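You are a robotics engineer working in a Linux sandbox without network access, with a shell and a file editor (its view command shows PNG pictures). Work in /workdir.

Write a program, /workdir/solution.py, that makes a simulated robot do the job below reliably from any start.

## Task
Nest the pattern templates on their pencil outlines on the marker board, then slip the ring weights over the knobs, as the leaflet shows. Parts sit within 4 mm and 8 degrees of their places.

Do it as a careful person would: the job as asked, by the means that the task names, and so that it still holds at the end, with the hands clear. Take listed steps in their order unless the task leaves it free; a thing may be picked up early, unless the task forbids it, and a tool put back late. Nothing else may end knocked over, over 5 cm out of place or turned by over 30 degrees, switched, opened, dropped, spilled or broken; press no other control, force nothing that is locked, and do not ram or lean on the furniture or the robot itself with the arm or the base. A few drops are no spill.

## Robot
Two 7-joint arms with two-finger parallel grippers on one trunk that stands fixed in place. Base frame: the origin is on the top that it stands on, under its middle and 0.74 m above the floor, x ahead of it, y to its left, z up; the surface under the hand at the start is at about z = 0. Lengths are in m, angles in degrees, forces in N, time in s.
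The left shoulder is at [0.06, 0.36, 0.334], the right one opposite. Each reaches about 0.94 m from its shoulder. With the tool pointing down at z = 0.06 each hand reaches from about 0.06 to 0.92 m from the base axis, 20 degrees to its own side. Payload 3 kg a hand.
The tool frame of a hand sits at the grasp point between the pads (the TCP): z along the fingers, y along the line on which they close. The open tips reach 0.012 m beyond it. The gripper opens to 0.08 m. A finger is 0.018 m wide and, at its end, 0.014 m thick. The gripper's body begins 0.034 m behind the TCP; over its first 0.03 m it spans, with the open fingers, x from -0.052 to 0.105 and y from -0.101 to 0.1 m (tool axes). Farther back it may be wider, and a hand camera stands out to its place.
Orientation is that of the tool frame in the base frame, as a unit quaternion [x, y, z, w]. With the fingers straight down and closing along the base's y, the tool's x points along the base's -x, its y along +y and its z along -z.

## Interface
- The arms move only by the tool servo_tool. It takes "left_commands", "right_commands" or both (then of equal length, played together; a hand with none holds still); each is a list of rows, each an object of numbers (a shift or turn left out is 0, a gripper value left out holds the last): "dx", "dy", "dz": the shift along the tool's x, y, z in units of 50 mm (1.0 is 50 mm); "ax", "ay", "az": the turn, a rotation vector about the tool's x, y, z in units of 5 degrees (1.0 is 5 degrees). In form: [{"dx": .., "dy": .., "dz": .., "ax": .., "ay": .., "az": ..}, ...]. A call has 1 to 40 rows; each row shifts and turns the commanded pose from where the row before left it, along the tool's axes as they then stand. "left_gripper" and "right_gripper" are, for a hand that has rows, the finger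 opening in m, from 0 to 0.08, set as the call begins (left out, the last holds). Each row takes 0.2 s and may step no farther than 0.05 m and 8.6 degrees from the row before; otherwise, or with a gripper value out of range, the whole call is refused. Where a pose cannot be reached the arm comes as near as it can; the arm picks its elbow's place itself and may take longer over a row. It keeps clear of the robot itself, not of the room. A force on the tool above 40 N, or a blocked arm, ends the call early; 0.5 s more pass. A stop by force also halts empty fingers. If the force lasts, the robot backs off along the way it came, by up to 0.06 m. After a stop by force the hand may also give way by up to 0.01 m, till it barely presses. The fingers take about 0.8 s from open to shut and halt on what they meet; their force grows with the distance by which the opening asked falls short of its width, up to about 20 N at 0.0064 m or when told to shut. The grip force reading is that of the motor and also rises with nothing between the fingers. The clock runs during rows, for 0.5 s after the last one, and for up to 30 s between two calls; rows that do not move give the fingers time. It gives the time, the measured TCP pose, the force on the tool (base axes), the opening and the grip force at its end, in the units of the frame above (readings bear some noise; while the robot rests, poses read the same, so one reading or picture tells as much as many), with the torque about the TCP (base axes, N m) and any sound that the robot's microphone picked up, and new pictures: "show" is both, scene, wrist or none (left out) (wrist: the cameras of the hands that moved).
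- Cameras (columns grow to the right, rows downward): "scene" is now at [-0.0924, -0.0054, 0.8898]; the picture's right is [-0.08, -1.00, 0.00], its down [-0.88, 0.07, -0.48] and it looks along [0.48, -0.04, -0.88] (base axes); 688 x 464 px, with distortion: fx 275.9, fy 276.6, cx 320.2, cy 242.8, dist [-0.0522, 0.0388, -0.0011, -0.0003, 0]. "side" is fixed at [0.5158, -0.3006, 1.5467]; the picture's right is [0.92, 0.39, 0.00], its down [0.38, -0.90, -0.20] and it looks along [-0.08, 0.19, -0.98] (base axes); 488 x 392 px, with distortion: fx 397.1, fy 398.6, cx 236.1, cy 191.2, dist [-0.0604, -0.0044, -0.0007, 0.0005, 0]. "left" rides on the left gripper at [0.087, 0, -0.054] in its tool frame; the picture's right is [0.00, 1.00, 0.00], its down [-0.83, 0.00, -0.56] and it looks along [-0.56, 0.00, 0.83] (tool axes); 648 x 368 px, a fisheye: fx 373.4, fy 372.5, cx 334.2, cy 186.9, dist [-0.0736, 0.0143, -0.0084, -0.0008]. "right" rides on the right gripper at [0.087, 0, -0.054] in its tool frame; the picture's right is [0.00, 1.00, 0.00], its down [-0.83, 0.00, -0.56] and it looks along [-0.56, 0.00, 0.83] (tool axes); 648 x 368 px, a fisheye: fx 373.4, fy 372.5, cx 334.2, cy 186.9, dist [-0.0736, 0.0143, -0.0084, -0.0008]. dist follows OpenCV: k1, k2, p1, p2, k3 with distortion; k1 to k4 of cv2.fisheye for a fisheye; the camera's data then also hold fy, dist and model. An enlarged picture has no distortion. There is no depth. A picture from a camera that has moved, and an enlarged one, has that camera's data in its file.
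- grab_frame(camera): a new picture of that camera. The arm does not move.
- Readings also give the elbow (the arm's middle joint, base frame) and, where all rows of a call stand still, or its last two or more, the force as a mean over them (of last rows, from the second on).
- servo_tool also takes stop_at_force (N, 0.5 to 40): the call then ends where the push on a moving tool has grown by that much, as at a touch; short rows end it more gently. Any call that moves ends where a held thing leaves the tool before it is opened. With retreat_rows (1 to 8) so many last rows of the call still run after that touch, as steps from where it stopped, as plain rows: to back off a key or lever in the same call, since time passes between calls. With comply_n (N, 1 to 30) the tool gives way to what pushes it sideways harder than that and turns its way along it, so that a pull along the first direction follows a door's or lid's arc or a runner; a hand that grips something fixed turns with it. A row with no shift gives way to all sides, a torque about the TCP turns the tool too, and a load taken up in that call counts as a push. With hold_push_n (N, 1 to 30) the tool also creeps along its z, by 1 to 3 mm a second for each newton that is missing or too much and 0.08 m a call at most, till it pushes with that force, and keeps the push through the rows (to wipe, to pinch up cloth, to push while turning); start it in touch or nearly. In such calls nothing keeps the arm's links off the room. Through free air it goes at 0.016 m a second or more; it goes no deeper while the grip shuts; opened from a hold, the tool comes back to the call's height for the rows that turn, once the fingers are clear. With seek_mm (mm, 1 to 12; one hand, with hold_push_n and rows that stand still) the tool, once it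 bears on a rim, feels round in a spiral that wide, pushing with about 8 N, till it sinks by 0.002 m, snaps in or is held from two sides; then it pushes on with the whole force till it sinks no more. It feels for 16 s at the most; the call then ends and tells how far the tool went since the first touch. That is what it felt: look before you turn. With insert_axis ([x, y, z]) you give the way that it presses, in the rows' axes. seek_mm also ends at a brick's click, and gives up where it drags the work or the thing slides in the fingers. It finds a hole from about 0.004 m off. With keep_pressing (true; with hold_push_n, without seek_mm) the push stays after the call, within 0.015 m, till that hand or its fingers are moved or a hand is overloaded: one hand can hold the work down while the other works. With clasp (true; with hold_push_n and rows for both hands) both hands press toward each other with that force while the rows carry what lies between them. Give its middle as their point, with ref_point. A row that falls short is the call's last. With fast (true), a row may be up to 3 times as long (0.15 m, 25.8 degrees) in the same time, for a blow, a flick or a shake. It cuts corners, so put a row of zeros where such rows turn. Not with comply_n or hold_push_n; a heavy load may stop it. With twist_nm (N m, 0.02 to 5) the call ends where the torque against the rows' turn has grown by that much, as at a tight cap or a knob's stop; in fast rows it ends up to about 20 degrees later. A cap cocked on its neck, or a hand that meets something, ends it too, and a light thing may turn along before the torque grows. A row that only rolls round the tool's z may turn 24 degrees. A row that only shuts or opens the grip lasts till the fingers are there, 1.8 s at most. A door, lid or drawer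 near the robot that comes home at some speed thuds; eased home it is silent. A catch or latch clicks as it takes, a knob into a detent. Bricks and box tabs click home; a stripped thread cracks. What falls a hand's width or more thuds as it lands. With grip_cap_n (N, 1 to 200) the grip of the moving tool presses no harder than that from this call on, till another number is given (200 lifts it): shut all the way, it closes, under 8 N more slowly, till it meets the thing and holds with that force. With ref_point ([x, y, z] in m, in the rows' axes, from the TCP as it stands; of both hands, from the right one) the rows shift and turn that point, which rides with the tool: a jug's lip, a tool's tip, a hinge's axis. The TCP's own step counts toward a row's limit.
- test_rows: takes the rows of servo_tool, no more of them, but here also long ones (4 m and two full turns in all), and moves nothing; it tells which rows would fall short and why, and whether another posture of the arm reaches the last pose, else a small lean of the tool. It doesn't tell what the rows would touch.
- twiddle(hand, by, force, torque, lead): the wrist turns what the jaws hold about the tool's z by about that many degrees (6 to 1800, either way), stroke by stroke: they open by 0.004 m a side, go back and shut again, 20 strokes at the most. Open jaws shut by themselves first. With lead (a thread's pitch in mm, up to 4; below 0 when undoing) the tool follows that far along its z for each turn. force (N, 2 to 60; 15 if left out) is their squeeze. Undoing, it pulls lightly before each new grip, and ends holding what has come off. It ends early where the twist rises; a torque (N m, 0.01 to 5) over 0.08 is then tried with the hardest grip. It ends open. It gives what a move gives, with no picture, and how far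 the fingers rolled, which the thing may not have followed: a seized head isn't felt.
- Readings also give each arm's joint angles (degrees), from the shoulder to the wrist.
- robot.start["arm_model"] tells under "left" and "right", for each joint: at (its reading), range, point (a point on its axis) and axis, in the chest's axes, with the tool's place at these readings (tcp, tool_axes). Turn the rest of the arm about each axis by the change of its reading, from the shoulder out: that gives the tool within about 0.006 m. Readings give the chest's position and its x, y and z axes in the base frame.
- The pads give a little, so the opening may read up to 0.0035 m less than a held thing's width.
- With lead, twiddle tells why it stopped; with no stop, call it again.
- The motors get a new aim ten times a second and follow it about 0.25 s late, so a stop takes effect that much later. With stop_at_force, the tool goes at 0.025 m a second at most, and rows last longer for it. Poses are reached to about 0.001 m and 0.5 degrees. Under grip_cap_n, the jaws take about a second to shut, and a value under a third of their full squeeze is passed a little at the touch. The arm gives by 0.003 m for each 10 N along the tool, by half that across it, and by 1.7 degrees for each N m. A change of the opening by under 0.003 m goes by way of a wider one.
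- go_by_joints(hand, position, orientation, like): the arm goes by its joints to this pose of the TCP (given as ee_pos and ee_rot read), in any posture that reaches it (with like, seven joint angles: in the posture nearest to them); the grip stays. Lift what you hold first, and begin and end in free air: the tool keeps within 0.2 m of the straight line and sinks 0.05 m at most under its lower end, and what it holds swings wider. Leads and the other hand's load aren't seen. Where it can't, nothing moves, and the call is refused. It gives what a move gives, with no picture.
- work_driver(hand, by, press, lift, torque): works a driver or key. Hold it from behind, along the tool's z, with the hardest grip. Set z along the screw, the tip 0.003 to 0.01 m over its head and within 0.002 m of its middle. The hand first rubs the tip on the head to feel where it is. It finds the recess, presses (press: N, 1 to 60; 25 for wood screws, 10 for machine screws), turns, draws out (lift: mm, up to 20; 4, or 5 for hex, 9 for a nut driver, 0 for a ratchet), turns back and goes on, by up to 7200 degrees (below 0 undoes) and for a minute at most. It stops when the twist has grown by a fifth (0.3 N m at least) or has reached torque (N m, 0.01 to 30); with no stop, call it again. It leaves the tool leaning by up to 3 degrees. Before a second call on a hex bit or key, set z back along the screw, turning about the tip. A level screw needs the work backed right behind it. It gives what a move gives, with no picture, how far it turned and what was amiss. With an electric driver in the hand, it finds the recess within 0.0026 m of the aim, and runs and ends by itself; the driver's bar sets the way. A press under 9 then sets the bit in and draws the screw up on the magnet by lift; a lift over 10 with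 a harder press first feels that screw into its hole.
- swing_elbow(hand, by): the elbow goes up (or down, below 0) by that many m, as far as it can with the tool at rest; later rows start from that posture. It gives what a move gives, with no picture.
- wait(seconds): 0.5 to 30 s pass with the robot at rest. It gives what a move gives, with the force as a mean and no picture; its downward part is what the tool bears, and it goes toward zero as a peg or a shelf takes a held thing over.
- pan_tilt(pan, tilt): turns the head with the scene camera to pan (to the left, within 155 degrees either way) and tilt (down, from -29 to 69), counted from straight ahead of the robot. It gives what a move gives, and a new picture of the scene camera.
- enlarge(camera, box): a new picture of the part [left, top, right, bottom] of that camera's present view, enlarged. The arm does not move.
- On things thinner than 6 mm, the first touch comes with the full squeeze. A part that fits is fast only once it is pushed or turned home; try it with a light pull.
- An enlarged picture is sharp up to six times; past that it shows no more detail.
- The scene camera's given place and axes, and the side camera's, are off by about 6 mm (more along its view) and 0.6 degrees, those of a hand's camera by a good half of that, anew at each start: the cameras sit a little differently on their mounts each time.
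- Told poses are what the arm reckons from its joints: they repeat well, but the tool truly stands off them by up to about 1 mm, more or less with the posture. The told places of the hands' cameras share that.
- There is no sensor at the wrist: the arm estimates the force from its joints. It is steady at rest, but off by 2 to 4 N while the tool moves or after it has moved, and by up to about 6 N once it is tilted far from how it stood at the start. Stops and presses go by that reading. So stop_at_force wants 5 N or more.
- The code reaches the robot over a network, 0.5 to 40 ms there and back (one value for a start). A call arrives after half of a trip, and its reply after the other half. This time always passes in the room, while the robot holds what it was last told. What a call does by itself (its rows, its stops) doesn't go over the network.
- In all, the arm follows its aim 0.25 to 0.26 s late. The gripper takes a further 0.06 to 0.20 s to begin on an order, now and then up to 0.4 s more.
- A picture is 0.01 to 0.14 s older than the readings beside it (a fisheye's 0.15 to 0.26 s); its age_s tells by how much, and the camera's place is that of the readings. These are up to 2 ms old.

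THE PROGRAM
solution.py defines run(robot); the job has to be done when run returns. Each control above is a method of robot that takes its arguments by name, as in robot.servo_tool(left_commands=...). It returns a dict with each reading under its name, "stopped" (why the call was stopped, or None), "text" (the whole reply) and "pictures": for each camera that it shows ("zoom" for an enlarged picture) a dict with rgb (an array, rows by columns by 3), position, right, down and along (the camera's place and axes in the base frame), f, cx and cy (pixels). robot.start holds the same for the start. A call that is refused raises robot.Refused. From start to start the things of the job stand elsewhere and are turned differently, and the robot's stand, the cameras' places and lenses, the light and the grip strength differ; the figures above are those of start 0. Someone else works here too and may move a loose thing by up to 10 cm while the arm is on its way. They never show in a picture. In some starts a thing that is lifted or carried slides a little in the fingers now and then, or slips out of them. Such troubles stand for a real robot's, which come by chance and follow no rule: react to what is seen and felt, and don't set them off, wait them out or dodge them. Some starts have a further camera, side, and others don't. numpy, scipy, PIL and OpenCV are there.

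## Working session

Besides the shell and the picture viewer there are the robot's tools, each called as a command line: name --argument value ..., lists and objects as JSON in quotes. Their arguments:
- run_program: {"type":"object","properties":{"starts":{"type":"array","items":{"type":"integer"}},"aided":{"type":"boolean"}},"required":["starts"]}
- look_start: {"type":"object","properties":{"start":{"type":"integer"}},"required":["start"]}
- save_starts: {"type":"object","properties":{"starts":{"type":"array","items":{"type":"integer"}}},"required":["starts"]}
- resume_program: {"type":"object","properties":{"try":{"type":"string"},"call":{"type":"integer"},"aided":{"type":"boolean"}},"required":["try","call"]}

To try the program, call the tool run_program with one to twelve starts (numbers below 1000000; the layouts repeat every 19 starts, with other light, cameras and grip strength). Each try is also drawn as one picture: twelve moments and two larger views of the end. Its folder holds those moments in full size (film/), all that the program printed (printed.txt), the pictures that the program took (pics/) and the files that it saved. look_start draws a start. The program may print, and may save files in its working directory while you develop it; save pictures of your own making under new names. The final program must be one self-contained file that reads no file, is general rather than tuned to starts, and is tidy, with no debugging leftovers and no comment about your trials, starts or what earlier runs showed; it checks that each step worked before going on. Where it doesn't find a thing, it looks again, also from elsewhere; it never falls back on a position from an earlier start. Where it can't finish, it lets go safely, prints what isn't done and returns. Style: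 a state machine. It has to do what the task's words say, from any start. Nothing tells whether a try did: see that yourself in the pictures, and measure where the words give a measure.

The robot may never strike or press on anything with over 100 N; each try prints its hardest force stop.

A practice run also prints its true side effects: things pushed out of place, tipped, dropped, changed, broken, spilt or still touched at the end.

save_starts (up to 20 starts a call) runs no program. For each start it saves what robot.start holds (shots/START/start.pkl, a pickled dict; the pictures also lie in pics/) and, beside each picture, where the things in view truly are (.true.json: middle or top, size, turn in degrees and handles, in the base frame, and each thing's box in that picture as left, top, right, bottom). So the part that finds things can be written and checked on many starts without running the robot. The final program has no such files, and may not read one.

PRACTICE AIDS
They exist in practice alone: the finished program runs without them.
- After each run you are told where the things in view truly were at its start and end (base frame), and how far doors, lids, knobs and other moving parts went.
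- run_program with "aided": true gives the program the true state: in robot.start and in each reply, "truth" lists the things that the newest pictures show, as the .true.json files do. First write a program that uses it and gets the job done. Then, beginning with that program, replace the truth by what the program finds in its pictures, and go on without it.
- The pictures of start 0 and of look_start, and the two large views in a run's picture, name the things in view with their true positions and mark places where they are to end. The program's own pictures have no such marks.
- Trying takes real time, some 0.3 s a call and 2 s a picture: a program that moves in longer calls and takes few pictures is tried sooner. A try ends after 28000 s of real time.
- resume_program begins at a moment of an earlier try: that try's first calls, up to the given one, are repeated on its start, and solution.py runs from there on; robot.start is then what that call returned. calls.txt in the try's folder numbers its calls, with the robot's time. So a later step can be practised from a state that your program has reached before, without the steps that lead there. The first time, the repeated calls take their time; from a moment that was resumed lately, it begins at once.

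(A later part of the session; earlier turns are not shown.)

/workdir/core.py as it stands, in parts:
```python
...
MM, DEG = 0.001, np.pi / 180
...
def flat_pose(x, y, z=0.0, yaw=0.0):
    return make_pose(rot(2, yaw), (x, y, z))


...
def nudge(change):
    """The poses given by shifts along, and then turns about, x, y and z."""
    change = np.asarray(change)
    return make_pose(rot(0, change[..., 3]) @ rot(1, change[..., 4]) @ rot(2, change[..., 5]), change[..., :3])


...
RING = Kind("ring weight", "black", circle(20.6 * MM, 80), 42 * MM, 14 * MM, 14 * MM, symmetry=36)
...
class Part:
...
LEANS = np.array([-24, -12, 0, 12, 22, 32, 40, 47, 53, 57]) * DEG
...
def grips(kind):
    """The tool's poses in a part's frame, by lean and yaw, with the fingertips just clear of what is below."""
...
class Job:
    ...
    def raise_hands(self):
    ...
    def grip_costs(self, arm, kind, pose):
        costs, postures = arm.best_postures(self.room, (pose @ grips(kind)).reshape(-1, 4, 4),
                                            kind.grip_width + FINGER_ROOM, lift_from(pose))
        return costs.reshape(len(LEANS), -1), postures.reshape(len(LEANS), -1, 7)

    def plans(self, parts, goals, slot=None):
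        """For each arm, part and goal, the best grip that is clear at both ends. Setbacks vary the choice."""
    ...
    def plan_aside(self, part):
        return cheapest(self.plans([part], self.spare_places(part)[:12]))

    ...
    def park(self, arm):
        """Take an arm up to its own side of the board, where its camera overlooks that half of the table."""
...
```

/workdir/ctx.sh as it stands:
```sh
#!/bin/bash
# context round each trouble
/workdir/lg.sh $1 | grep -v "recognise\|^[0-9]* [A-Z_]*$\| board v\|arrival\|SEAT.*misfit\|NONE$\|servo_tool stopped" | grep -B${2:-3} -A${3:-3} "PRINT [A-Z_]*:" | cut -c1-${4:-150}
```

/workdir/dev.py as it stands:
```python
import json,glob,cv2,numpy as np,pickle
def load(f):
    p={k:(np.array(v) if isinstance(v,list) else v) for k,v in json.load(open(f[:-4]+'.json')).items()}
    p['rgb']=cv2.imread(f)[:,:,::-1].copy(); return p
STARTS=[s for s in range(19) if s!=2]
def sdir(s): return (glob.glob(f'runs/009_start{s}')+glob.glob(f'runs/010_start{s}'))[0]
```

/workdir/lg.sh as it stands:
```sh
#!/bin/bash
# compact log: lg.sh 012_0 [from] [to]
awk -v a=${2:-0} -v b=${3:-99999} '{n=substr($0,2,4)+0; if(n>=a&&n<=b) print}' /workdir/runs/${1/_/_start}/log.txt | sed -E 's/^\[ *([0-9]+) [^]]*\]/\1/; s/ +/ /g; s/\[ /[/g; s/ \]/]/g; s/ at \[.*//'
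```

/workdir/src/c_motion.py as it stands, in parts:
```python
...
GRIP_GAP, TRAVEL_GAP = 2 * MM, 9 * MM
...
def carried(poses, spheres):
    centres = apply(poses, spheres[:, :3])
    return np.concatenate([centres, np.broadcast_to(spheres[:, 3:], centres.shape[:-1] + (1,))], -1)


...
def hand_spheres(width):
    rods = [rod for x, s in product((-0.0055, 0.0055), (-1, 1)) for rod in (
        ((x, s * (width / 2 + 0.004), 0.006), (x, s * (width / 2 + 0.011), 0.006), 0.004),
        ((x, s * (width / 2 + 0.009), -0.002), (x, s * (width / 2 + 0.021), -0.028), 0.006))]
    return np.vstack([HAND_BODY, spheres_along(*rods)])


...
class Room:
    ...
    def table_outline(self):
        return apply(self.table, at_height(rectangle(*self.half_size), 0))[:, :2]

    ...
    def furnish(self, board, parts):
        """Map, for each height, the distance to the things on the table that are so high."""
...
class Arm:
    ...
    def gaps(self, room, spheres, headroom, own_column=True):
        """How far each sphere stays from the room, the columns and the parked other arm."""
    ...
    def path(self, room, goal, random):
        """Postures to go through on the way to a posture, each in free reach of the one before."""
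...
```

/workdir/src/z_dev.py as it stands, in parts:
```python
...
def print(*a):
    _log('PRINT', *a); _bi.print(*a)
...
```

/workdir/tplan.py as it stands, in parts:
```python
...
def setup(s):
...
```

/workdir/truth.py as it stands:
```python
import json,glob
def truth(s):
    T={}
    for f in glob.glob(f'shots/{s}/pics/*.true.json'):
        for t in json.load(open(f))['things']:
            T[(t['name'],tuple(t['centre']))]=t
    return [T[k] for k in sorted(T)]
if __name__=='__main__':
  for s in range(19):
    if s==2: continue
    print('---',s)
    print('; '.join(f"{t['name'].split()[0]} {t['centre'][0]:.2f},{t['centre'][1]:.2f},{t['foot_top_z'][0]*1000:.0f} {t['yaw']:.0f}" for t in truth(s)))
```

View /tmp/a.png

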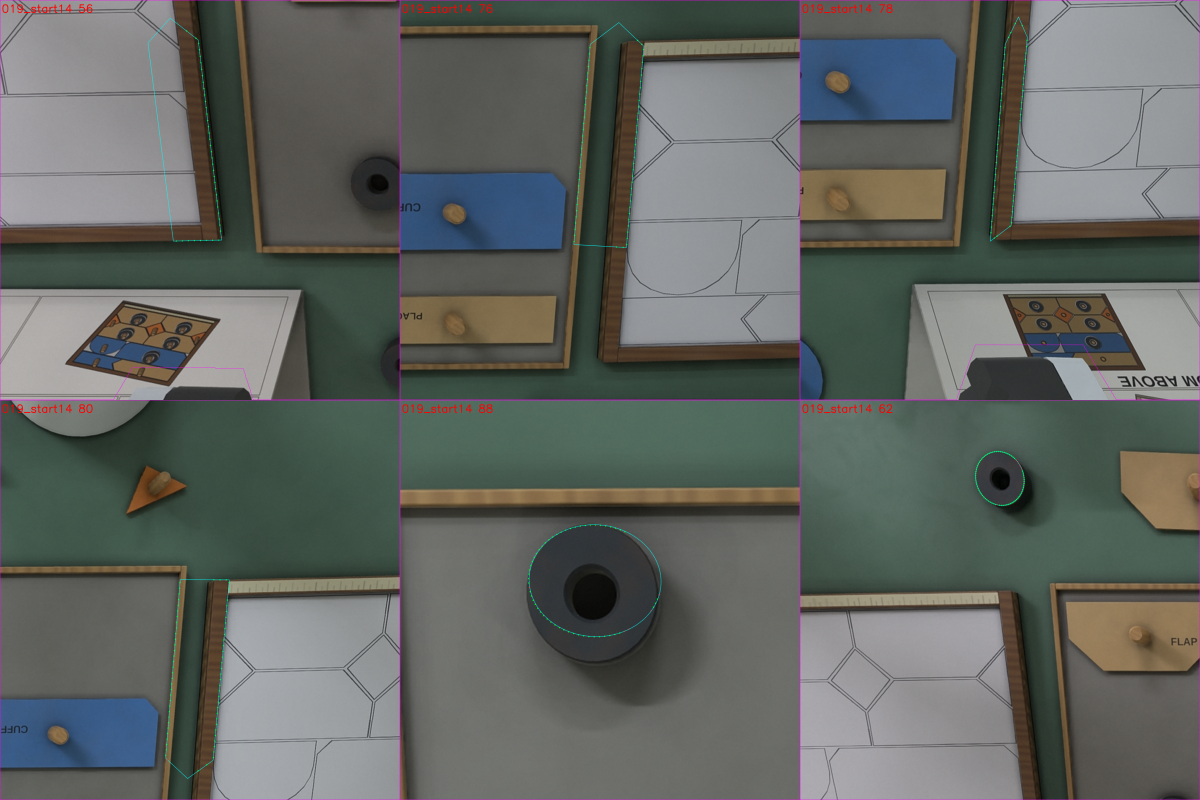

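View /workdir/runs/019_start14/film.png

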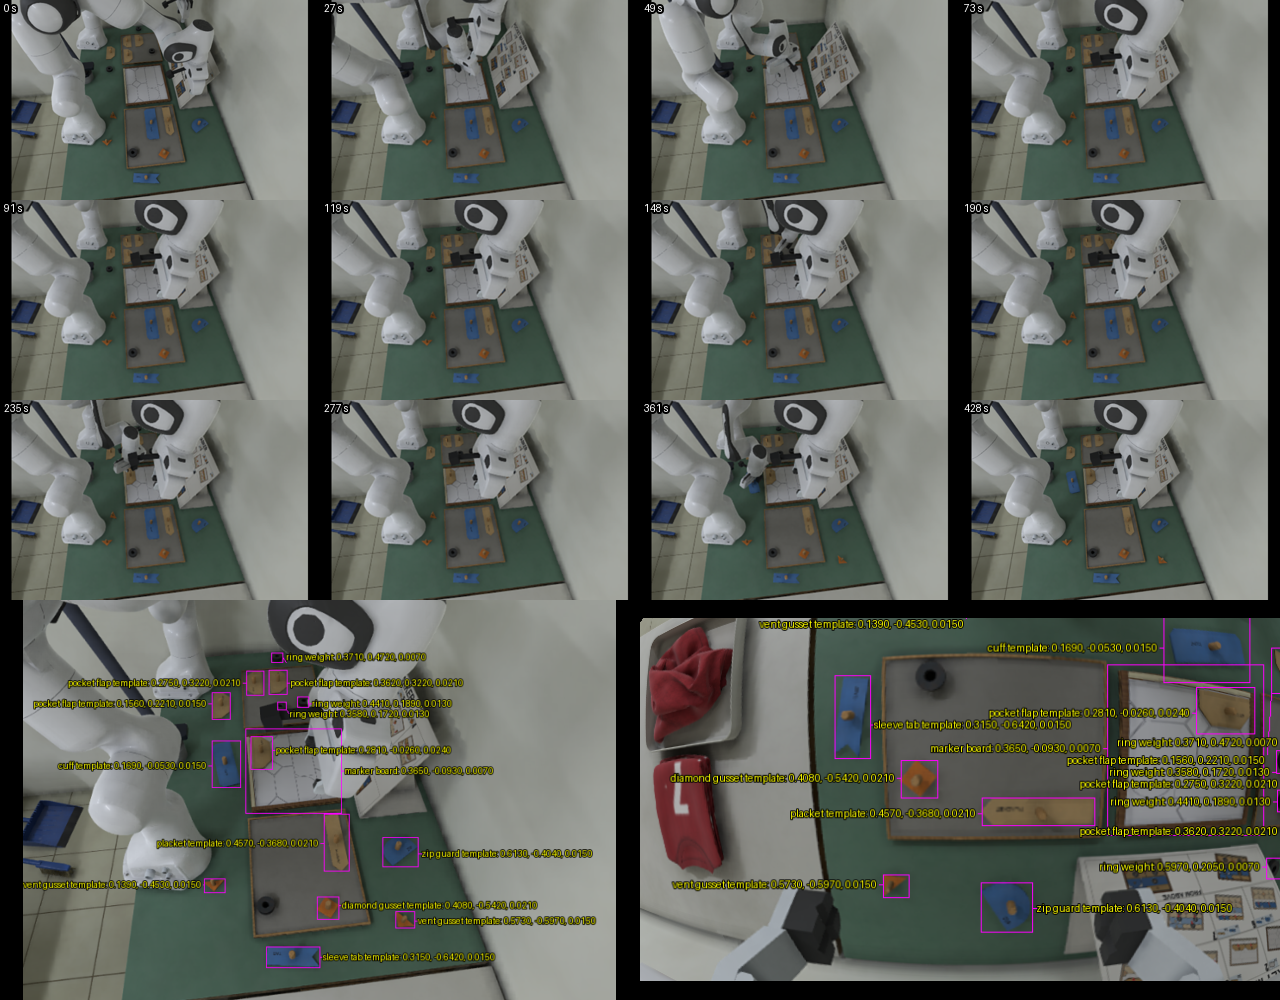

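```bash
cd /workdir && cat runs/019_start5/printed.txt; grep -n "PRINT\|LOOSE" runs/019_start5/log.txt | cut -c1-200; awk '/PRINT/{f=1} f' runs/019_start5/log.txt | grep "measure\|PLAN\|PRINT\|LOOSE" | sed -E 's/^\[ *([0-9]+) [^]]*\]/\1/; s/ +/ /g' | cut -c1-200 | head -60
```

```text
GRASP: the left arm did not finish its move (stopped in row 6 (left hand): the held thing left the tool; the commanded pose is now the measured one)
GRASP: the left arm did not finish its move (stopped in row 7 (left hand): the held thing left the tool; the commanded pose is now the measured one)
CHOOSE: no grip for the ring weight is clear
CHOOSE: no grip for the ring weight is clear
CHOOSE: no grip for the ring weight is clear
APPROACH: the pocket flap is not where it was
Not done: ring weight (step 7)
74:[ 88   106s r 133 c  30]   LOOSE 16 ['cuff', 'diam', 'plac', 'pock', 'pock', 'pock', 'pock', 'ring', 'ring', 'ring', 'ring', 'ring', 'slee', 'vent', 'vent', 'zip ']
348:[351   488s r 509 c  75] PRINT GRASP: the left arm did not finish its move (stopped in row 6 (left hand): the held thing left the tool; the commanded pose is now the measured one)
364:[373   515s r 544 c  86]   LOOSE 5 ['ring', 'ring', 'ring', 'ring', 'ring']
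426:[422   597s r 625 c  97] PRINT GRASP: the left arm did not finish its move (stopped in row 7 (left hand): the held thing left the tool; the commanded pose is now the measured one)
444:[445   624s r 655 c 106]   LOOSE 3 ['ring', 'ring', 'ring']
502:[484   693s r 734 c 121] PRINT CHOOSE: no grip for the ring weight is clear
517:[505   728s r 771 c 131]   LOOSE 1 ['ring']
538:[509   733s r 782 c 137] PRINT CHOOSE: no grip for the ring weight is clear
555:[531   764s r 817 c 145]   LOOSE 1 ['ring']
576:[535   769s r 828 c 151] PRINT CHOOSE: no grip for the ring weight is clear
590:[555   797s r 859 c 159]   LOOSE 2 ['pock', 'ring']
597:[559   807s r 872 c 164] PRINT APPROACH: the pocket flap is not where it was
601:[561   811s r 876 c 164] PRINT Not done: ring weight (step 7)
351 PRINT GRASP: the left arm did not finish its move (stopped in row 6 (left hand): the held thing left the tool; the commanded pose is now the measured one)
365 measure v365 placket [0.42, 0.41] face -1.00 NONE
367 measure v367 ring weight [0.99] face 1.00 d [ 1.44 -1.19 3. ] [0. 0. 0.] at [415.44 399.31 6. ] [0. 0. 0.]
373 measure v373 ring weight [0.4] face -1.00 NONE
373 LOOSE 5 ['ring', 'ring', 'ring', 'ring', 'ring']
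377 PLAN ring weight left cost 2.24 lean 22 from [415.44 399.31 6. ] to [251.12 230.42] slot [-12. 12. 5. 148. 0. 42. 3.]
381 measure v381 ring weight [0.95] face 1.00 d [-0.48 -0.52 -0. ] [-0. 0. 0.] at [414.96 398.78 6. ] [-0. 0. 0.]
393 PLAN ring weight left cost 1.20 lean 12 from [565.17 603.06 -0. ] to [245.81 93.68] slot [-35. 31. 8. 116. 1. 45. 22.]
400 measure v400 ring weight [1.0] face 1.00 d [-0.64 -0.95 -0. ] [-0. -0. 0.] at [564.53 602.11 -0. ] [-0. 0. 0.]
413 PLAN ring weight left cost 2.93 lean 32 from [119.72 584.85 0.54] to [312.36 228.01] slot [-90. 1. 18. 166. -12. 42. -15.]
419 measure v419 ring weight [1.0] face 1.00 d [-1.16 -0.18 -0.42] [0.59 5.74 0.03] at [118.6 584.71 -0. ] [-0. 0. -2.08]
422 servo_tool stopped in row 7 (left hand): the held thing left the tool; the commanded pose is now the measured one []
422 PRINT GRASP: the left arm did not finish its move (stopped in row 7 (left hand): the held thing left the tool; the commanded pose is now the measured one)
437 measure v437 pocket flap [0.5, 0.37] face -1.00 NONE
439 measure v439 ring weight [0.69] face 1.00 d [-0.68 0.42 -2.82] [-0.25 -5.6 -0.69] at [119.32 584.42 0.18] [-0.25 -5.6 -0.69]
445 measure v445 ring weight [0.39] face -1.00 NONE
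445 LOOSE 3 ['ring', 'ring', 'ring']
449 PLAN ring weight left cost 3.06 lean 32 from [119.32 584.42 0.18] to [312.08 228.16] slot [-86. -1. 17. 169. -25. 38. -18.]
454 measure v454 ring weight [1.0] face 1.00 d [-1.11 -0.16 -0.07] [0.25 5.6 0.01] at [118.22 584.28 -0. ] [-0. 0. -0.7]
466 PLAN ring weight left cost 4.13 lean -12 from [396.57 720.58 -0. ] to [306.63 90.94] slot [-22. 22. -22. 141. -12. 15. 78.]
471 measure v471 ring weight [1.0] face 1.00 d [-0.17 -1.18 -0. ] [-0. -0. 0.] at [396.39 719.4 -0. ] [-0. -0. 0.]
484 PRINT CHOOSE: no grip for the ring weight is clear
499 measure v499 pocket flap [0.57, 0.23] face -1.00 NONE
505 measure v505 ring weight [0.41] face -1.00 NONE
505 LOOSE 1 ['ring']
509 PRINT CHOOSE: no grip for the ring weight is clear
523 measure v523 pocket flap [0.55, 0.21] face -1.00 NONE
527 measure v527 placket [0.51, 0.47] face 0.58 NONE
531 measure v531 ring weight [0.4] face -1.00 NONE
531 LOOSE 1 ['ring']
535 PRINT CHOOSE: no grip for the ring weight is clear
549 measure v549 pocket flap [0.55, 0.32] face 0.82 d [ 6.58 -3.49 12.04] [-18.24 25.71 -15.12] at [285.58 280.51 15.04] [-18.24 25.71 -15.12]
555 measure v555 ring weight [0.39] face -1.00 NONE
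555 LOOSE 2 ['pock', 'ring']
555 PLAN pocket flap left cost 3.14 lean 12 from [285.58 280.51 15.04] to [556.04 589.46] SPARE [ 9. 9. -2. 156. 21. 57. -2.]
559 measure v559 pocket flap [0.58, 0.33] face -1.00 NONE
559 PRINT APPROACH: the pocket flap is not where it was
561 PRINT Not done: ring weight (step 7)
```

```bash
cd /workdir && sed -n 1,74p runs/019_start5/log.txt | grep "measure\|  board \[" | sed -E 's/^\[ *([0-9]+) [^]]*\]/\1/; s/ +/ /g' | cut -c1-200; cat tplan.py | head -60; grep -n "  board \[" runs/019_start5/log.txt | sed -E 's/ +/ /g'
```

```text
10 board [329.18 156.47 0. ] [ 0. 0. -92.63] leaflet [486. 175. 0.] [0. 0. 0.] table [694. 772.] 2
44 board [330.6 159.06 0. ] [ -0. 0. -92.43] leaflet [486. 180. 0.] [0. 0. 0.] table [694. 776.] 2
48 measure v48 pocket flap [1.0, 0.45] face 1.00 d [0.94 1.42 3. ] [-0. 0. 0.07] at [225.42 572.56 6. ] [ -0. 0. -89.93]
50 measure v50 pocket flap [1.0, 0.45] face 1.00 d [0.18 0.58 3. ] [ 0. -0. 0.04] at [312.42 572.68 6. ] [ 0. -0. 90.04]
52 measure v52 pocket flap [1.0, 0.45] face 1.00 d [-0.11 0.05 3. ] [ 0. -0. -2.02] at [349.05 412.61 6. ] [ 0. -0. -92.02]
54 measure v54 pocket flap [1.0, 0.45] face 1.00 d [-0.88 -0.11 3. ] [0. 0. 0.08] at [225.61 418.62 6. ] [ 0. 0. 90.08]
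58 measure v58 ring weight [0.94] face 1.00 d [ 1.51 -0.86 3. ] [0. 0. 0.] at [415.51 399.64 6. ] [0. 0. 0.]
60 measure v60 ring weight [1.0] face 1.00 d [ 3.67 0.56 -3. ] [-0. 0. 0.] at [565.17 603.06 -0. ] [-0. 0. 0.]
62 measure v62 ring weight [1.0] face 1.00 d [ 1.07 1.58 -3. ] [-0. 0. 0.] at [396.57 720.58 -0. ] [-0. 0. 0.]
64 measure v64 ring weight [0.71] face 1.00 d [-0.78 -0.15 -2.46] [-0.59 -5.74 -2.05] at [119.72 584.85 0.54] [-0.59 -5.74 -2.05]
68 measure v68 cuff [1.0, 0.84] face 1.00 d [-0.33 0.14 3. ] [-0. -0. -0.04] at [ 319.14 -122.17 6. ] [ -0. -0. -90.04]
70 measure v70 zip guard [1.0, 0.3] face 1.00 d [ 0.68 1.93 -3. ] [-0. 0. -1.09] at [ 108. -228.52 -0. ] [-0. 0. 94.91]
72 measure v72 sleeve tab [0.97, 0.74] face 1.00 d [ 0.19 -0.33 3. ] [-0. -0. 0.01] at [ 407.67 -273.19 6. ] [ -0. -0. -89.99]
74 measure v74 placket [1.0, 0.71] face 1.00 d [ 0.22 -0.25 3. ] [-0. -0. -0.07] at [ 407.75 -118.22 6. ] [ -0. -0. -90.07]
78 measure v78 diamond gusset [0.99] face 1.00 d [-1.93 0.86 -3. ] [-0. -0. 0.64] at [110.49 -98.85 0. ] [-0. -0. 6.64]
80 measure v80 vent gusset [0.93, 0.06] face 1.00 d [-0.23 -0.44 3. ] [ 0. -0. -0.97] at [ 219.28 -304.56 6. ] [ 0. -0. -126.97]
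82 measure v82 vent gusset [0.95, 0.05] face 1.00 d [-2.92 1.93 -3. ] [-0. 0. -0.53] at [ 568.38 -203.93 0. ] [ -0. 0. -162.53]
86 measure v86 ring weight [0.7] face 1.00 d [-0.23 -0.72 -3.05] [ 3.24 -1.98 -1.18] at [ 204.77 -375.22 -0.05] [ 3.24 -1.98 -1.18]
88 measure v88 ring weight [0.42] face -1.00 NONE
# offline planning test on true layouts
import sys,time,os
from core import *
from dev import *
from truth import truth
np.set_printoptions(precision=3,suppress=True,linewidth=170)
class Fake:
    class Refused(Exception): pass
def room_of(s,d):
    f=f'/tmp/room{s}.pkl'
    if not os.path.exists(f):
        cams={k:Camera(d['pictures'][k]) for k in('left','right')}
        V=[View(load(f'{sdir(s)}/pics/00{i}_zoom.png'),cams[k],.08) for i,k in((3,'left'),(4,'right'))]
        top=TopView(V,(.35,0),.9,.004)
        table,half=find_table(top); on=top.inside(apply(table,at_height(rectangle(*half),0)))
        b=find_board(top,on); free=on&~top.inside(apply(b,at_height(BOARD_OUTSIDE,0)))
        L=find_leaflet(V,top,table,free); free&=~top.inside(apply(L,at_height(LEAFLET_FOOT,0)))
        R=Room(table,half,L,find_trays(V,top,free))
        t2=TopView(V[1:],(.35,-.3),.5,.0025,flat_pose(0,0,.01),[R.leaflet_corners()])
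        rings=[b.mean(0) for b in t2.blobs((t2.colour('black')>.5)&t2.inside(R.table_outline())&(R.fixtures_gap(at_height(t2.points,0))>0.01)&(t2.points[...,1]<table[1,3]),.025)]
        pickle.dump((table,half,L,R.trays,rings),open(f,'wb'))
    *a,rings=pickle.load(open(f,'rb'))
    return Room(*a),rings
def setup(s):
    r=Fake(); r.start=d=pickle.load(open(f'shots/{s}/start.pkl','rb'))
    J=Job(r); J.room,rings=room_of(s,d)
    for t in truth(s):
        P=flat_pose(*t['centre'][:2],t['foot_top_z'][0],t['yaw']*DEG)
        if 'marker' in t['name']: J.board.pose=P; continue
        k=[k for k in KINDS if t['name'].startswith(k.name)][0]
        J.loose.append(Part(k,P@flat_pose({VENT:.0045,TAB:.001}.get(k,0),0)))
    for p in rings:
        if all(np.linalg.norm(x.pose[:2,3]-p)>.04 for x in J.loose) and sum(x.kind is RING for x in J.loose)<5 and np.hypot(*p)>.09: J.loose.append(Part(RING,flat_pose(*p,J.room.floor(J.board.pose,p))))
    return J
hops=[]
def go(s,q): s.posture=np.array(q); s.tool=s.frames(s.posture)[-1]; hops.append(s.tool[2,3])
Arm.go=go
Arm.set_fingers=lambda s,w: setattr(s,'width',w)
Arm.servo=lambda s,*a,**k: None
if __name__=='__main__':
  for s in map(int,sys.argv[1:]):
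    J=setup(s); J.raise_hands(); J.parked=set(); J.furnish()
    for a in J.arms: J.park(a)
    print('=== start',s,[np.degrees(a.posture).round() for a in J.arms],[a.tool[:3,3] for a in J.arms])
    for it in range(25):
        t0=time.time(); hops.clear()
        try:
            st=J.choose()
            if st is State.SEARCH: print('missing',J.open_slots()[0].kind.name); sl=J.open_slots()[0]; sl.seat=sl.pose; continue
            if st is not State.APPROACH: break
            p=J.plan; t1=time.time()
            J.furnish(); p.arm.width=p.part.kind.grip_width+FINGER_ROOM; J.travel(p.arm,p.posture); h1=list(hops); hops.clear()
            p.arm.width=p.part.kind.grip_width; J.hold(np.linalg.inv(p.grip)); J.carry(); J.hold(None)
            if p.cost>3 or not p.slot or max(hops)>.16 or time.time()-t0>8 or len(sys.argv)==2:
                print(f'{p.part.kind.name[:7]:8}{p.arm.side[0]} {p.part.pose[:2,3]} cost {p.cost:.1f} lean {np.degrees(np.arcsin(p.grip[2,0])):.0f}','slot' if p.slot else f'SPARE {p.goal[:2,3]}',np.degrees(p.posture).round().astype(int),np.degrees(p.arm.posture).round().astype(int),len(h1),np.array(hops).round(2),f'{t1-t0:.1f} {time.time()-t1:.1f}')
            if p.slot: p.slot.seat=p.slot.pose; J.loose.remove(p.part)
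            else: p.part.pose=p.goal
        except Trouble as e:
            sl=J.open_slots()[0]; print('TROUBLE',e,[x.pose[:2,3] for x in J.loose if x.kind is sl.kind]); sl.seat=sl.pose
            if J.plan: J.hold(None)
7:[ 10 11s r 20 c 7] board [329.18 156.47 0. ] [ 0. 0. -92.63] leaflet [486. 175. 0.] [0. 0. 0.] table [694. 772.] 2
32:[ 44 63s r 73 c 13] board [330.6 159.06 0. ] [ -0. 0. -92.43] leaflet [486. 180. 0.] [0. 0. 0.] table [694. 776.] 2
353:[361 499s r 527 c 83] board [330.93 159.37 0. ] [ 0. 0. -92.38] leaflet [486. 179. 0.] [0. 0. 0.] table [694. 776.] 2
432:[433 609s r 640 c 103] board [331.03 158.68 0. ] [ 0. 0. -92.35] leaflet [486. 179. 0.] [0. 0. 0.] table [694. 776.] 2
508:[495 713s r 756 c 128] board [331.06 158.71 0. ] [ 0. 0. -92.34] leaflet [486. 180. 0.] [0. 0. 0.] table [694. 776.] 2
543:[519 749s r 800 c 142] board [332.36 158.23 0. ] [ 0. 0. -92.41] leaflet [486. 179. 0.] [0. 0. 0.] table [694. 776.] 2
581:[545 784s r 846 c 156] board [332.37 158.23 0. ] [ 0. 0. -92.41] leaflet [486. 180. 0.] [0. 0. 0.] table [694. 776.] 2
```

View /workdir/runs/019_start5/film.png

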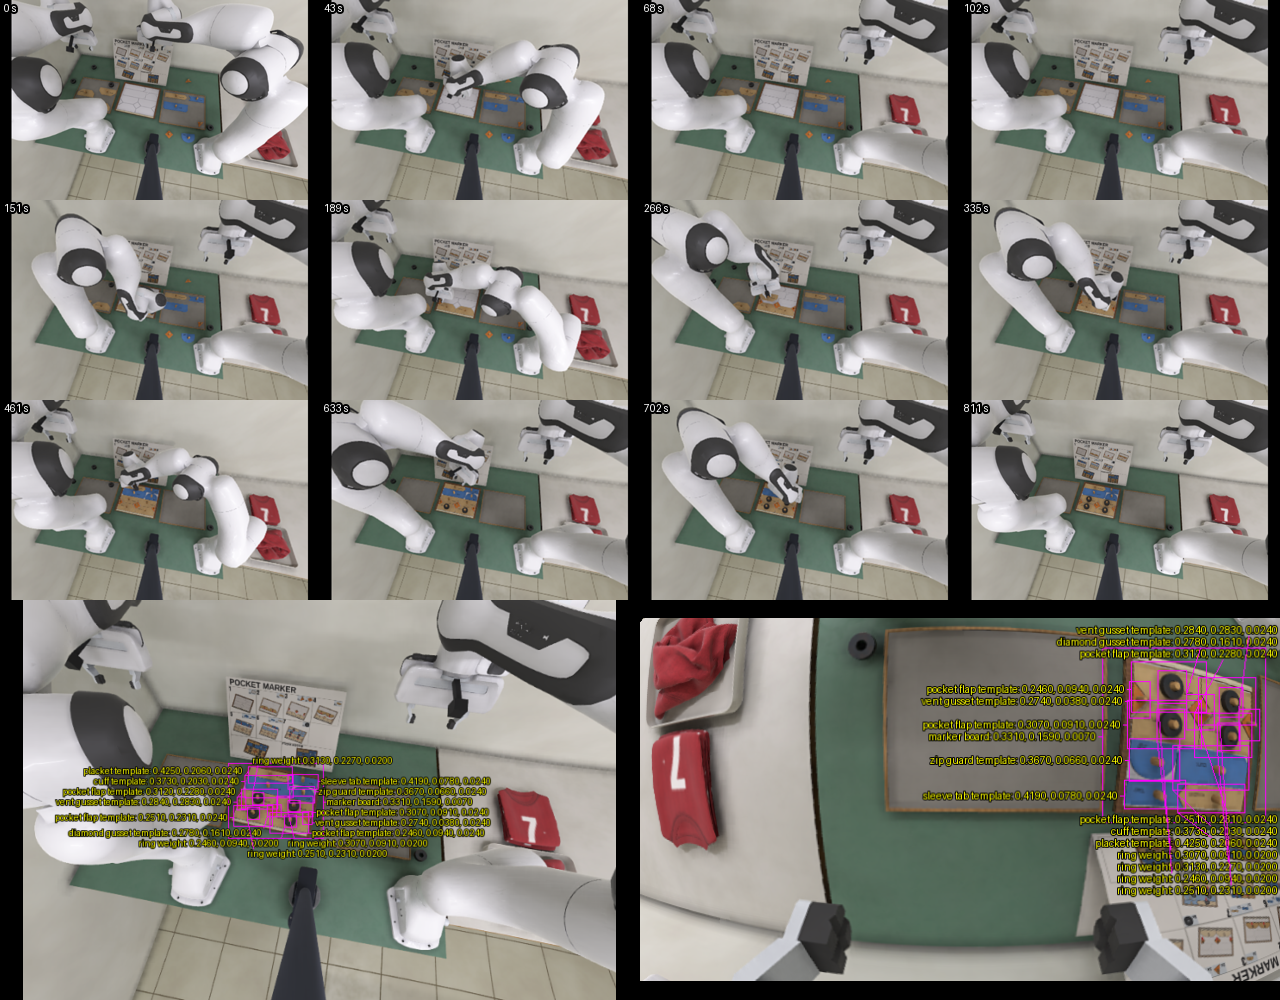

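```bash
cd /workdir && cat thard.py; cat > /tmp/t5.py <<'E'
import sys; sys.path.insert(0,'/workdir')
from tplan import *
J=setup(5); J.raise_hands(); J.parked=set(); J.furnish()
for a in J.arms: J.park(a)
for s in J.board.slots[:-1]: s.seat=s.pose
print(J.room.table_outline(), J.room.trays)
for name,pose in (('flat',flat_pose(.2048,-.3752,0)),('tilt',flat_pose(.2048,-.3752,0)@nudge([0,0,0,3.24*DEG,-1.98*DEG,0]))):
    p=Part(RING,pose); J.loose=[p]; J.furnish(without=p)
    for a in J.arms:
        c,q=J.grip_costs(a,RING,pose); print(name,a.side,np.isfinite(c).sum(1),c.min())
        tools=(pose@grips(RING)).reshape(-1,4,4)
        g=a.gaps(J.room,carried(tools,hand_spheres(.052)),GRIP_GAP).min(1).reshape(len(LEANS),-1); print('  hand ok',(g>GRIP_GAP).sum(1))
    sl=J.board.slots[-1]
    print([(x.arm.side,x.cost) for x in J.plans([p],[J.board.pose@sl.pose],sl)], J.plan_aside(p) and J.plan_aside(p).cost)
E
python3 /tmp/t5.py
```

```text
from tplan import *
import core
core.COLUMN_RADIUS=float(sys.argv[1])
for s,xy in((4,(.104,-.468)),(12,(.171,-.419)),(14,(.139,-.449)),(14,(.17,-.298)),(17,(.1,-.244)),(13,(.119,-.468)),(0,(.174,-.426)),(6,(.075,-.234)),(5,(.106,-.229)),(18,(.137,-.233))):
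    J=setup(s); J.raise_hands(); J.parked=set(); J.furnish()
    for a in J.arms: J.park(a)
    p=min(J.loose,key=lambda p:np.linalg.norm(p.pose[:2,3]-xy)); arm=J.arms[1]
    order=[sl.kind for sl in J.board.slots]; J.loose=[x for x in J.loose if order.index(x.kind)>=order.index(p.kind)]
    print('==',s,p.kind.name,p.pose[:3,3],'r',np.linalg.norm(p.pose[:2,3]-arm.shoulder[:2]).round(3),'near',[(x.kind.name[:4],round(difference(x.pose,p.pose)[0],3)) for x in J.loose if x is not p and difference(x.pose,p.pose)[0]<.16],'tray',min(distance_outside(t,[p.pose[:2,3]])[0] for t in J.room.trays).round(3))
    J.furnish(without=p)
    for arm in J.arms:
        c,q=J.grip_costs(arm,p.kind,p.pose)
        print('  ',arm.side,[(round(LEANS[i]/DEG),int(np.isfinite(c[i]).sum()),round(float(c[i].min()),1)) for i in range(len(LEANS)) if np.isfinite(c[i]).any()])
print(np.degrees(arm.lowest),np.degrees(arm.highest))
[[ 0.694  0.772]
 [-0.014  0.772]
 [-0.014 -0.456]
 [ 0.694 -0.456]] [array([[ 0.451, -0.02 ],
       [ 0.182, -0.019],
       [ 0.18 , -0.342],
       [ 0.449, -0.343]]), array([[0.45 , 0.649],
       [0.181, 0.65 ],
       [0.179, 0.334],
       [0.449, 0.333]])]
flat left [0 0 0 0 0 0 0 0 0 0] inf
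  hand ok [0 0 0 0 0 0 0 0 0 0]
flat right [0 0 0 0 0 0 0 0 0 0] inf
  hand ok [0 0 0 0 0 0 0 0 0 0]
[] None
tilt left [0 0 0 0 0 0 0 0 0 0] inf
  hand ok [0 0 0 0 0 0 0 0 0 0]
tilt right [0 0 0 0 0 0 0 0 0 0] inf
  hand ok [0 0 0 0 0 0 0 0 0 0]
[] None
```

```bash
cd /workdir && cat vz.py tring.py tall.py; python3 vz.py ring 019_5 64 86 88 019_14 62 && echo ok
```

```text
# zoomed overlays: vz.py kind run n n run n
from vc import *
ims=[]
for a in sys.argv[2:]:
    if '_' in a: R=Run(a); continue
    cs=[c for c in R.cases if c['n']==int(a) and c['what'] in('part','seek') and c['args'][0][0].startswith(sys.argv[1])]
    c=max(cs,key=lambda c:c['args'][-1]) if cs[0]['state']!='INSPECT' else min(cs,key=lambda c:c['args'][-1])
    v,p,s=redo(R,c); k=KN[c['args'][0][0]]; im=draw(v,p,S=4)
    u=v.project(Part(k,p).surroundings(.015))*4; m=(u.min(0)+u.max(0))/2; h=np.ptp(u,axis=0).max()/2
    im=cv2.warpAffine(im,np.array([[200/h,0,200-m[0]*200/h],[0,200/h,200-m[1]*200/h]]),(400,400),flags=cv2.INTER_AREA)
    cv2.putText(im,f'{a} {s:.2f}',(5,20),0,.6,(0,0,255),2); ims.append(im)
montage(ims,min(len(ims),3),400)
from vc import *
for a in sys.argv[2:]:
    R=Run(a); out=[]
    for c in R.cases:
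        if c['what']=='part' and c['args'][0][0].startswith(sys.argv[1]) and c['args'][-1]>.3:
            v,p,s=redo(R,c); out.append(f"{c['n']}{c['state'][0]} {c['args'][-1]:.2f}>{s:.2f}/{LAST['s'].sought} d{difference(p,c['args'][-2])[0]*1000:.1f}")
    print(a,' | '.join(out))
# redo all part cases and compare with the recorded results
from vc import *
for d in sys.argv[1:]:
    R=Run(d); best={}
    for c in R.cases:
        if c['what']=='part':
            v,p,s=redo(R,c); a=c['args']
            best.setdefault((c['n'],a[0][0]),[]).append((s,a[-1],rel(a[-2],p),c['state']))
    for k,l in best.items():
        l.sort(key=lambda x:-x[1]); print(d,k[0],k[1][:6],l[0][3][:5],'old',[round(float(x[1]),2) for x in l],'new',[round(float(x[0]),2) for x in l],l[0][2])
ok
```

View /tmp/a.png

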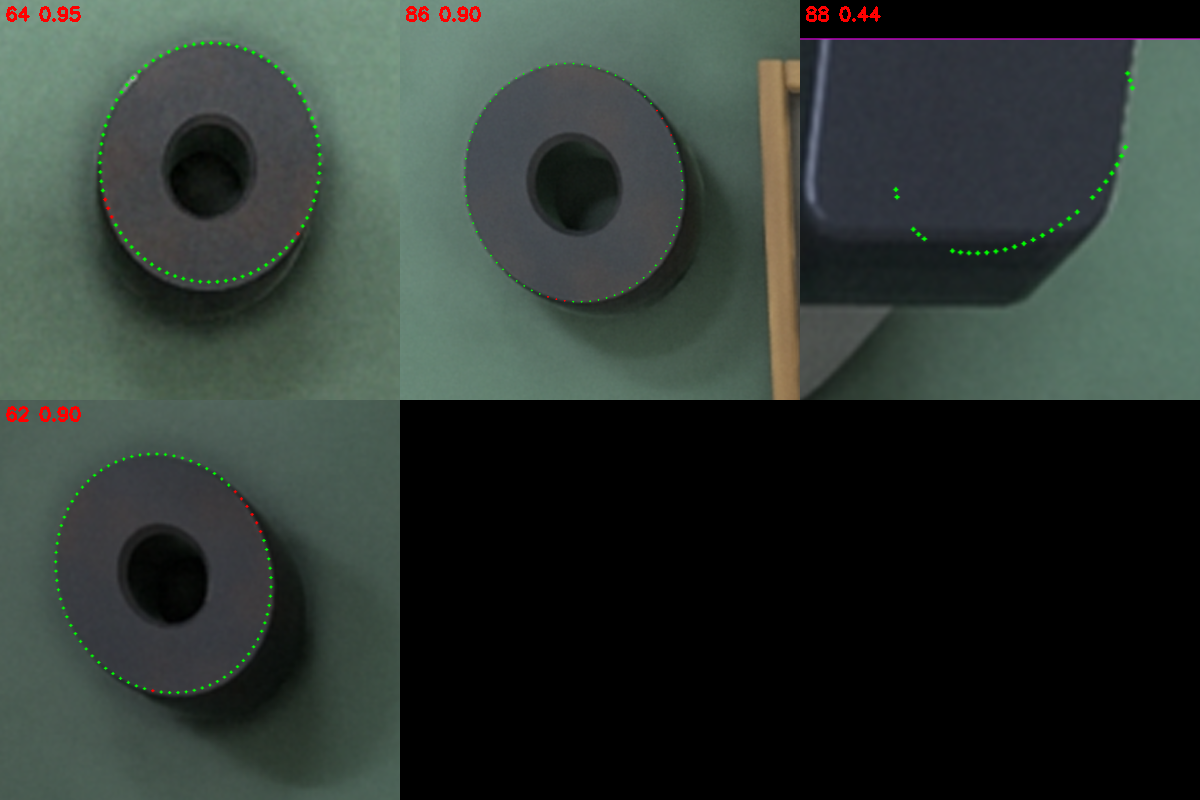

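```bash
cd /workdir && ./ctx.sh 019_4 7 2 260; echo ======; ./ctx.sh 019_14 7 1 260 | tail -32; grep "PLAN vent" runs/019_start4/log.txt runs/019_start14/log.txt| cut -c1-220; cat tcmd.py
```

```text
144 load v144 sup 0.85 d [0.45 0.81 -0.06] [0.01 -0.01 -0.41]
144 LOAD vs goal [0.13 1.05 0.45] [0.29 0.19 -0.53] misfit 1.22 w 9.3 F -0.5
144 SETTLE True 2 [-0.3 0.24 0.51] [0.31 0.13 -0.08] h 0.4
148 PLAN vent gusset right cost 9.00 lean 53 from [106.08 -470.05 0.] to [592.31 -463.47] SPARE [-36. 4. -16. 170. -12. 58. -3.]
150 go right [106.08 -470.05 75.21] [-36. 4. -16. 170. -12. 58. -3.] dq 0.5
152 measure v152 vent gusset [0.93, 0.09] face 1.00 d [-0.26 4.05 0.] [-0. -0. -0.31]
153 servo_tool None ["right hand out of reach, approached as far as the arm can: row 2 (row 2: the arm would meet the robot's body; short by 0.005 m and 0.0 degrees)"]
153 PRINT GRASP: the right arm did not finish its move (out of reach)
156 go right [372.66 -468. 439.27] [-16. -28. 0. 128. -5. 100. -16.] dq 0.2
163 board [329.56 -75.21 0.] [0. 0. 3.52] leaflet [517.99 -77. 0.] [0. 0. 0.19] table [745.94 530.6] 2
--
368 go left [527.52 224.22 118.76] [21. 16. -4. 131. -0. 45. -5.] dq 0.8
369 go left [587.55 431.76 68.15] [11. 28. -17. 124. -1. 38. -43.] dq 1.3
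371 measure v371 ring weight [1.0] face 1.00 d [-1.88 1.74 -0.] [0. 0. 0.]
375 go left [508.83 168.51 77.12] [27. 21. -4. 131. -0. 40. -7.] dq 0.7
376 go left [425.61 56.33 70.97] [42. 20. -1. 134. -11. 36. -23.] dq 1.3
377 go left [403.01 -157.05 70.3] [58. 37. 1. 104. -13. 47. -40.] dq 1.8
379 load v379 sup 0.45 d [-0.43 0.36 -0.07] [0. 0.01 0.]
379 PRINT SET_DOWN: the ring weight has shifted in the fingers
382 go left [457.91 148.05 75.59] [36. 17. -7. 138. 0. 36. -11.] dq 0.7
383 go left [561.03 269.94 67.5] [10. 25. 0. 126. 0. 41. 0.] dq 0.3
======
112 go right [546.27 295.08 73.9] [54. 64. -1. 59. -0. 45. -176.] dq 3.8
112 PRINT CARRY: the right arm did not finish its move (stopped (right hand): the held thing left the tool; the commanded pose is now the measured one)
115 go right [527.5 94.59 175.1] [46. 23. -1. 120. 0. 16. -178.] dq 3.5
--
149 LOAD vs goal [0.56 0.39 0.9] [-0.01 0.1 -0.12] misfit 0.81 w 13.3 F 2.5
149 SETTLE True 2 [0.18 -0.01 0.99] [0.02 -0.02 -0.15] h 0.9
153 PLAN vent gusset right cost 7.33 lean 53 from [172.71 -300.77 0.] to [455.66 -513.23] SPARE [11. 5. 4. 169. 11. 59. 2.]
155 go left [379.7 292. 439.27] [3. -28. 6. 128. 5. 101. 7.] dq 0.4
157 go right [172.71 -300.77 75.21] [11. 5. 4. 169. 11. 59. 2.] dq 5.1
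159 measure v159 vent gusset [1.0, 0.1] face 1.00 d [-0.98 3.56 0.] [-0. -0. 0.42]
160 servo_tool None ["right hand out of reach, approached as far as the arm can: row 2 (row 2: the arm would meet the robot's body; short by 0.005 m and 0.0 degrees)"]
160 PRINT GRASP: the right arm did not finish its move (out of reach)
163 go right [375.75 -468. 439.27] [-15. -27. 0. 128. -5. 100. -15.] dq 0.6
--
207 go right [273.73 -21.39 111.11] [37. 7. 16. 148. 24. 40. 23.] dq 0.5
208 go right [379.52 -469.63 439.27] [-15. -26. 0. 127. -6. 99. -15.] dq 0.7
210 go left [173.54 -47.73 74.64] [49. 19. 22. 137. 1. 46. 20.] dq 1.0
212 measure v212 cuff [1.0, 0.86] face 1.00 d [0.1 1.41 -0.] [-0. 0. 0.22]
216 go left [168.68 -52.06 74.5] [61. 18. 10. 138. 12. 44. 22.] dq 1.6
218 load v218 sup 1.00 d [-0.06 -0.17 -0.08] [0.01 -0.02 -0.15]
218 LOAD vs goal [0.19 -0.17 52.62] [0.32 -0.09 -0.18] misfit 0.53 w 13.0 F 0.1
221 PRINT CHOOSE: no grip for the pocket flap is clear
224 go left [377.48 290.37 439.27] [3. -28. 5. 129. 5. 101. 8.] dq 0.4
231 board [366.12 -94.41 0.] [0. 0. -88.78] leaflet [533.99 -90. 0.] [0. 0. 0.32] table [743.69 528.93] 2
237 SEEK v237 sup 0.78 d [-2.05 -0.08 0.19] [8.69 -8.6 -3.21]
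237 LOOSE 16 ['cuff', 'diam', 'plac', 'plac', 'pock', 'pock', 'pock', 'ring', 'ring', 'ring', 'ring', 'ring', 'slee', 'vent', 'vent', 'zip ']
237 PRINT CHOOSE: no grip for the pocket flap is clear
245 board [365.97 -94.69 0.] [0. 0. -88.78] leaflet [533.98 -89. 0.] [0. 0. 0.3] table [743.78 528.88] 2
251 SEEK v251 sup 0.79 d [-3.4 0.99 2.05] [-7.01 9.01 -3.36]
251 LOOSE 16 ['cuff', 'diam', 'plac', 'plac', 'pock', 'pock', 'pock', 'ring', 'ring', 'ring', 'ring', 'ring', 'slee', 'vent', 'vent', 'zip ']
251 PRINT CHOOSE: no grip for the pocket flap is clear
251 PRINT Not done: pocket flap (step 2), vent gusset (step 3), vent gusset (step 3), diamond gusset (step 3), pocket flap (step 4), pocket flap (step 4), zip guard (step 5), cuff (step 5), sleeve tab (step 6), placket (step 6), ring weight (step 7), ring weig
runs/019_start4/log.txt:[120   158s r 187 c  37]   PLAN vent gusset right cost 1.80 lean 12 from [ 569.65 -430.64    0.  ] to [ 206.75 -133.03] slot [-19.  25.   9. 126.   1.  41.  21.]
runs/019_start4/log.txt:[148   196s r 230 c  44]   PLAN vent gusset right cost 9.00 lean 53 from [ 106.08 -470.05    0.  ] to [ 592.31 -463.47] SPARE [-36.   4. -16. 170. -12.  58.  -3.]
runs/019_start4/log.txt:[175   235s r 275 c  59]   PLAN vent gusset right cost 10.08 lean 53 from [ 103.77 -466.72    0.  ] to [ 581.28 -468.8 ] SPARE [-114.    5.   39.  170.    1.   59.    4.]
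runs/019_start4/log.txt:[190   268s r 316 c  60]   PLAN vent gusset right cost 0.67 lean 12 from [ 581.28 -468.8     0.  ] to [ 460.72 -120.2 ] slot [-10.  26.  -0. 123. -12.  40. -31.]
runs/019_start14/log.txt:[153   223s r 263 c  76]   PLAN vent gusset right cost 7.33 lean 53 from [ 172.71 -300.77    0.  ] to [ 455.66 -513.23] SPARE [ 11.   5.   4. 169.  11.  59.   2.]
runs/019_start14/log.txt:[178   263s r 318 c  94]   PLAN vent gusset right cost 7.93 lean 57 from [ 170.42 -297.88    0.  ] to [ 576.05 -593.89] SPARE [ 42.   8.  -0. 166. -11.  63.  -1.]
from vc import *
R=Run(sys.argv[1]); a,b=int(sys.argv[2]),int(sys.argv[3]); cmd={}
def T(r,s): return make_pose(Rotation.from_quat(r[s+'_ee_rot']).as_matrix(),r[s+'_ee_pos'])
for n,(name,k,r) in enumerate(R.ok,1):
    if name=='go_by_joints': s=k['hand']; cmd[s]=make_pose(Rotation.from_quat(k['orientation']).as_matrix(),k['position'])
    elif name=='servo_tool':
        s='left' if 'left_commands' in k else 'right'
        if s not in cmd: cmd[s]=T(R.start,s)
        for row in k[s+'_commands']:
            g=lambda x:row.get(x,0)
            cmd[s]=cmd[s]@make_pose(Rotation.from_rotvec(np.radians([g('ax'),g('ay'),g('az')])*5).as_matrix(),np.array([g('dx'),g('dy'),g('dz')])*.05)
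    elif name!='wait': continue
    if a<=n<=b:
        m=T(r,s); print(n,name[:5],round(r['t'],1),'cmd',cmd[s][:3,3]*1000,'meas',m[:3,3]*1000,'err',(m-cmd[s])[:3,3]*1000,np.degrees(Rotation.from_matrix(m[:3,:3]@cmd[s][:3,:3].T).as_rotvec()),r[s+'_force'],'STOP' if r['stopped'] else '')
        if r['stopped'] and n<a+5: print(r['text'])
```

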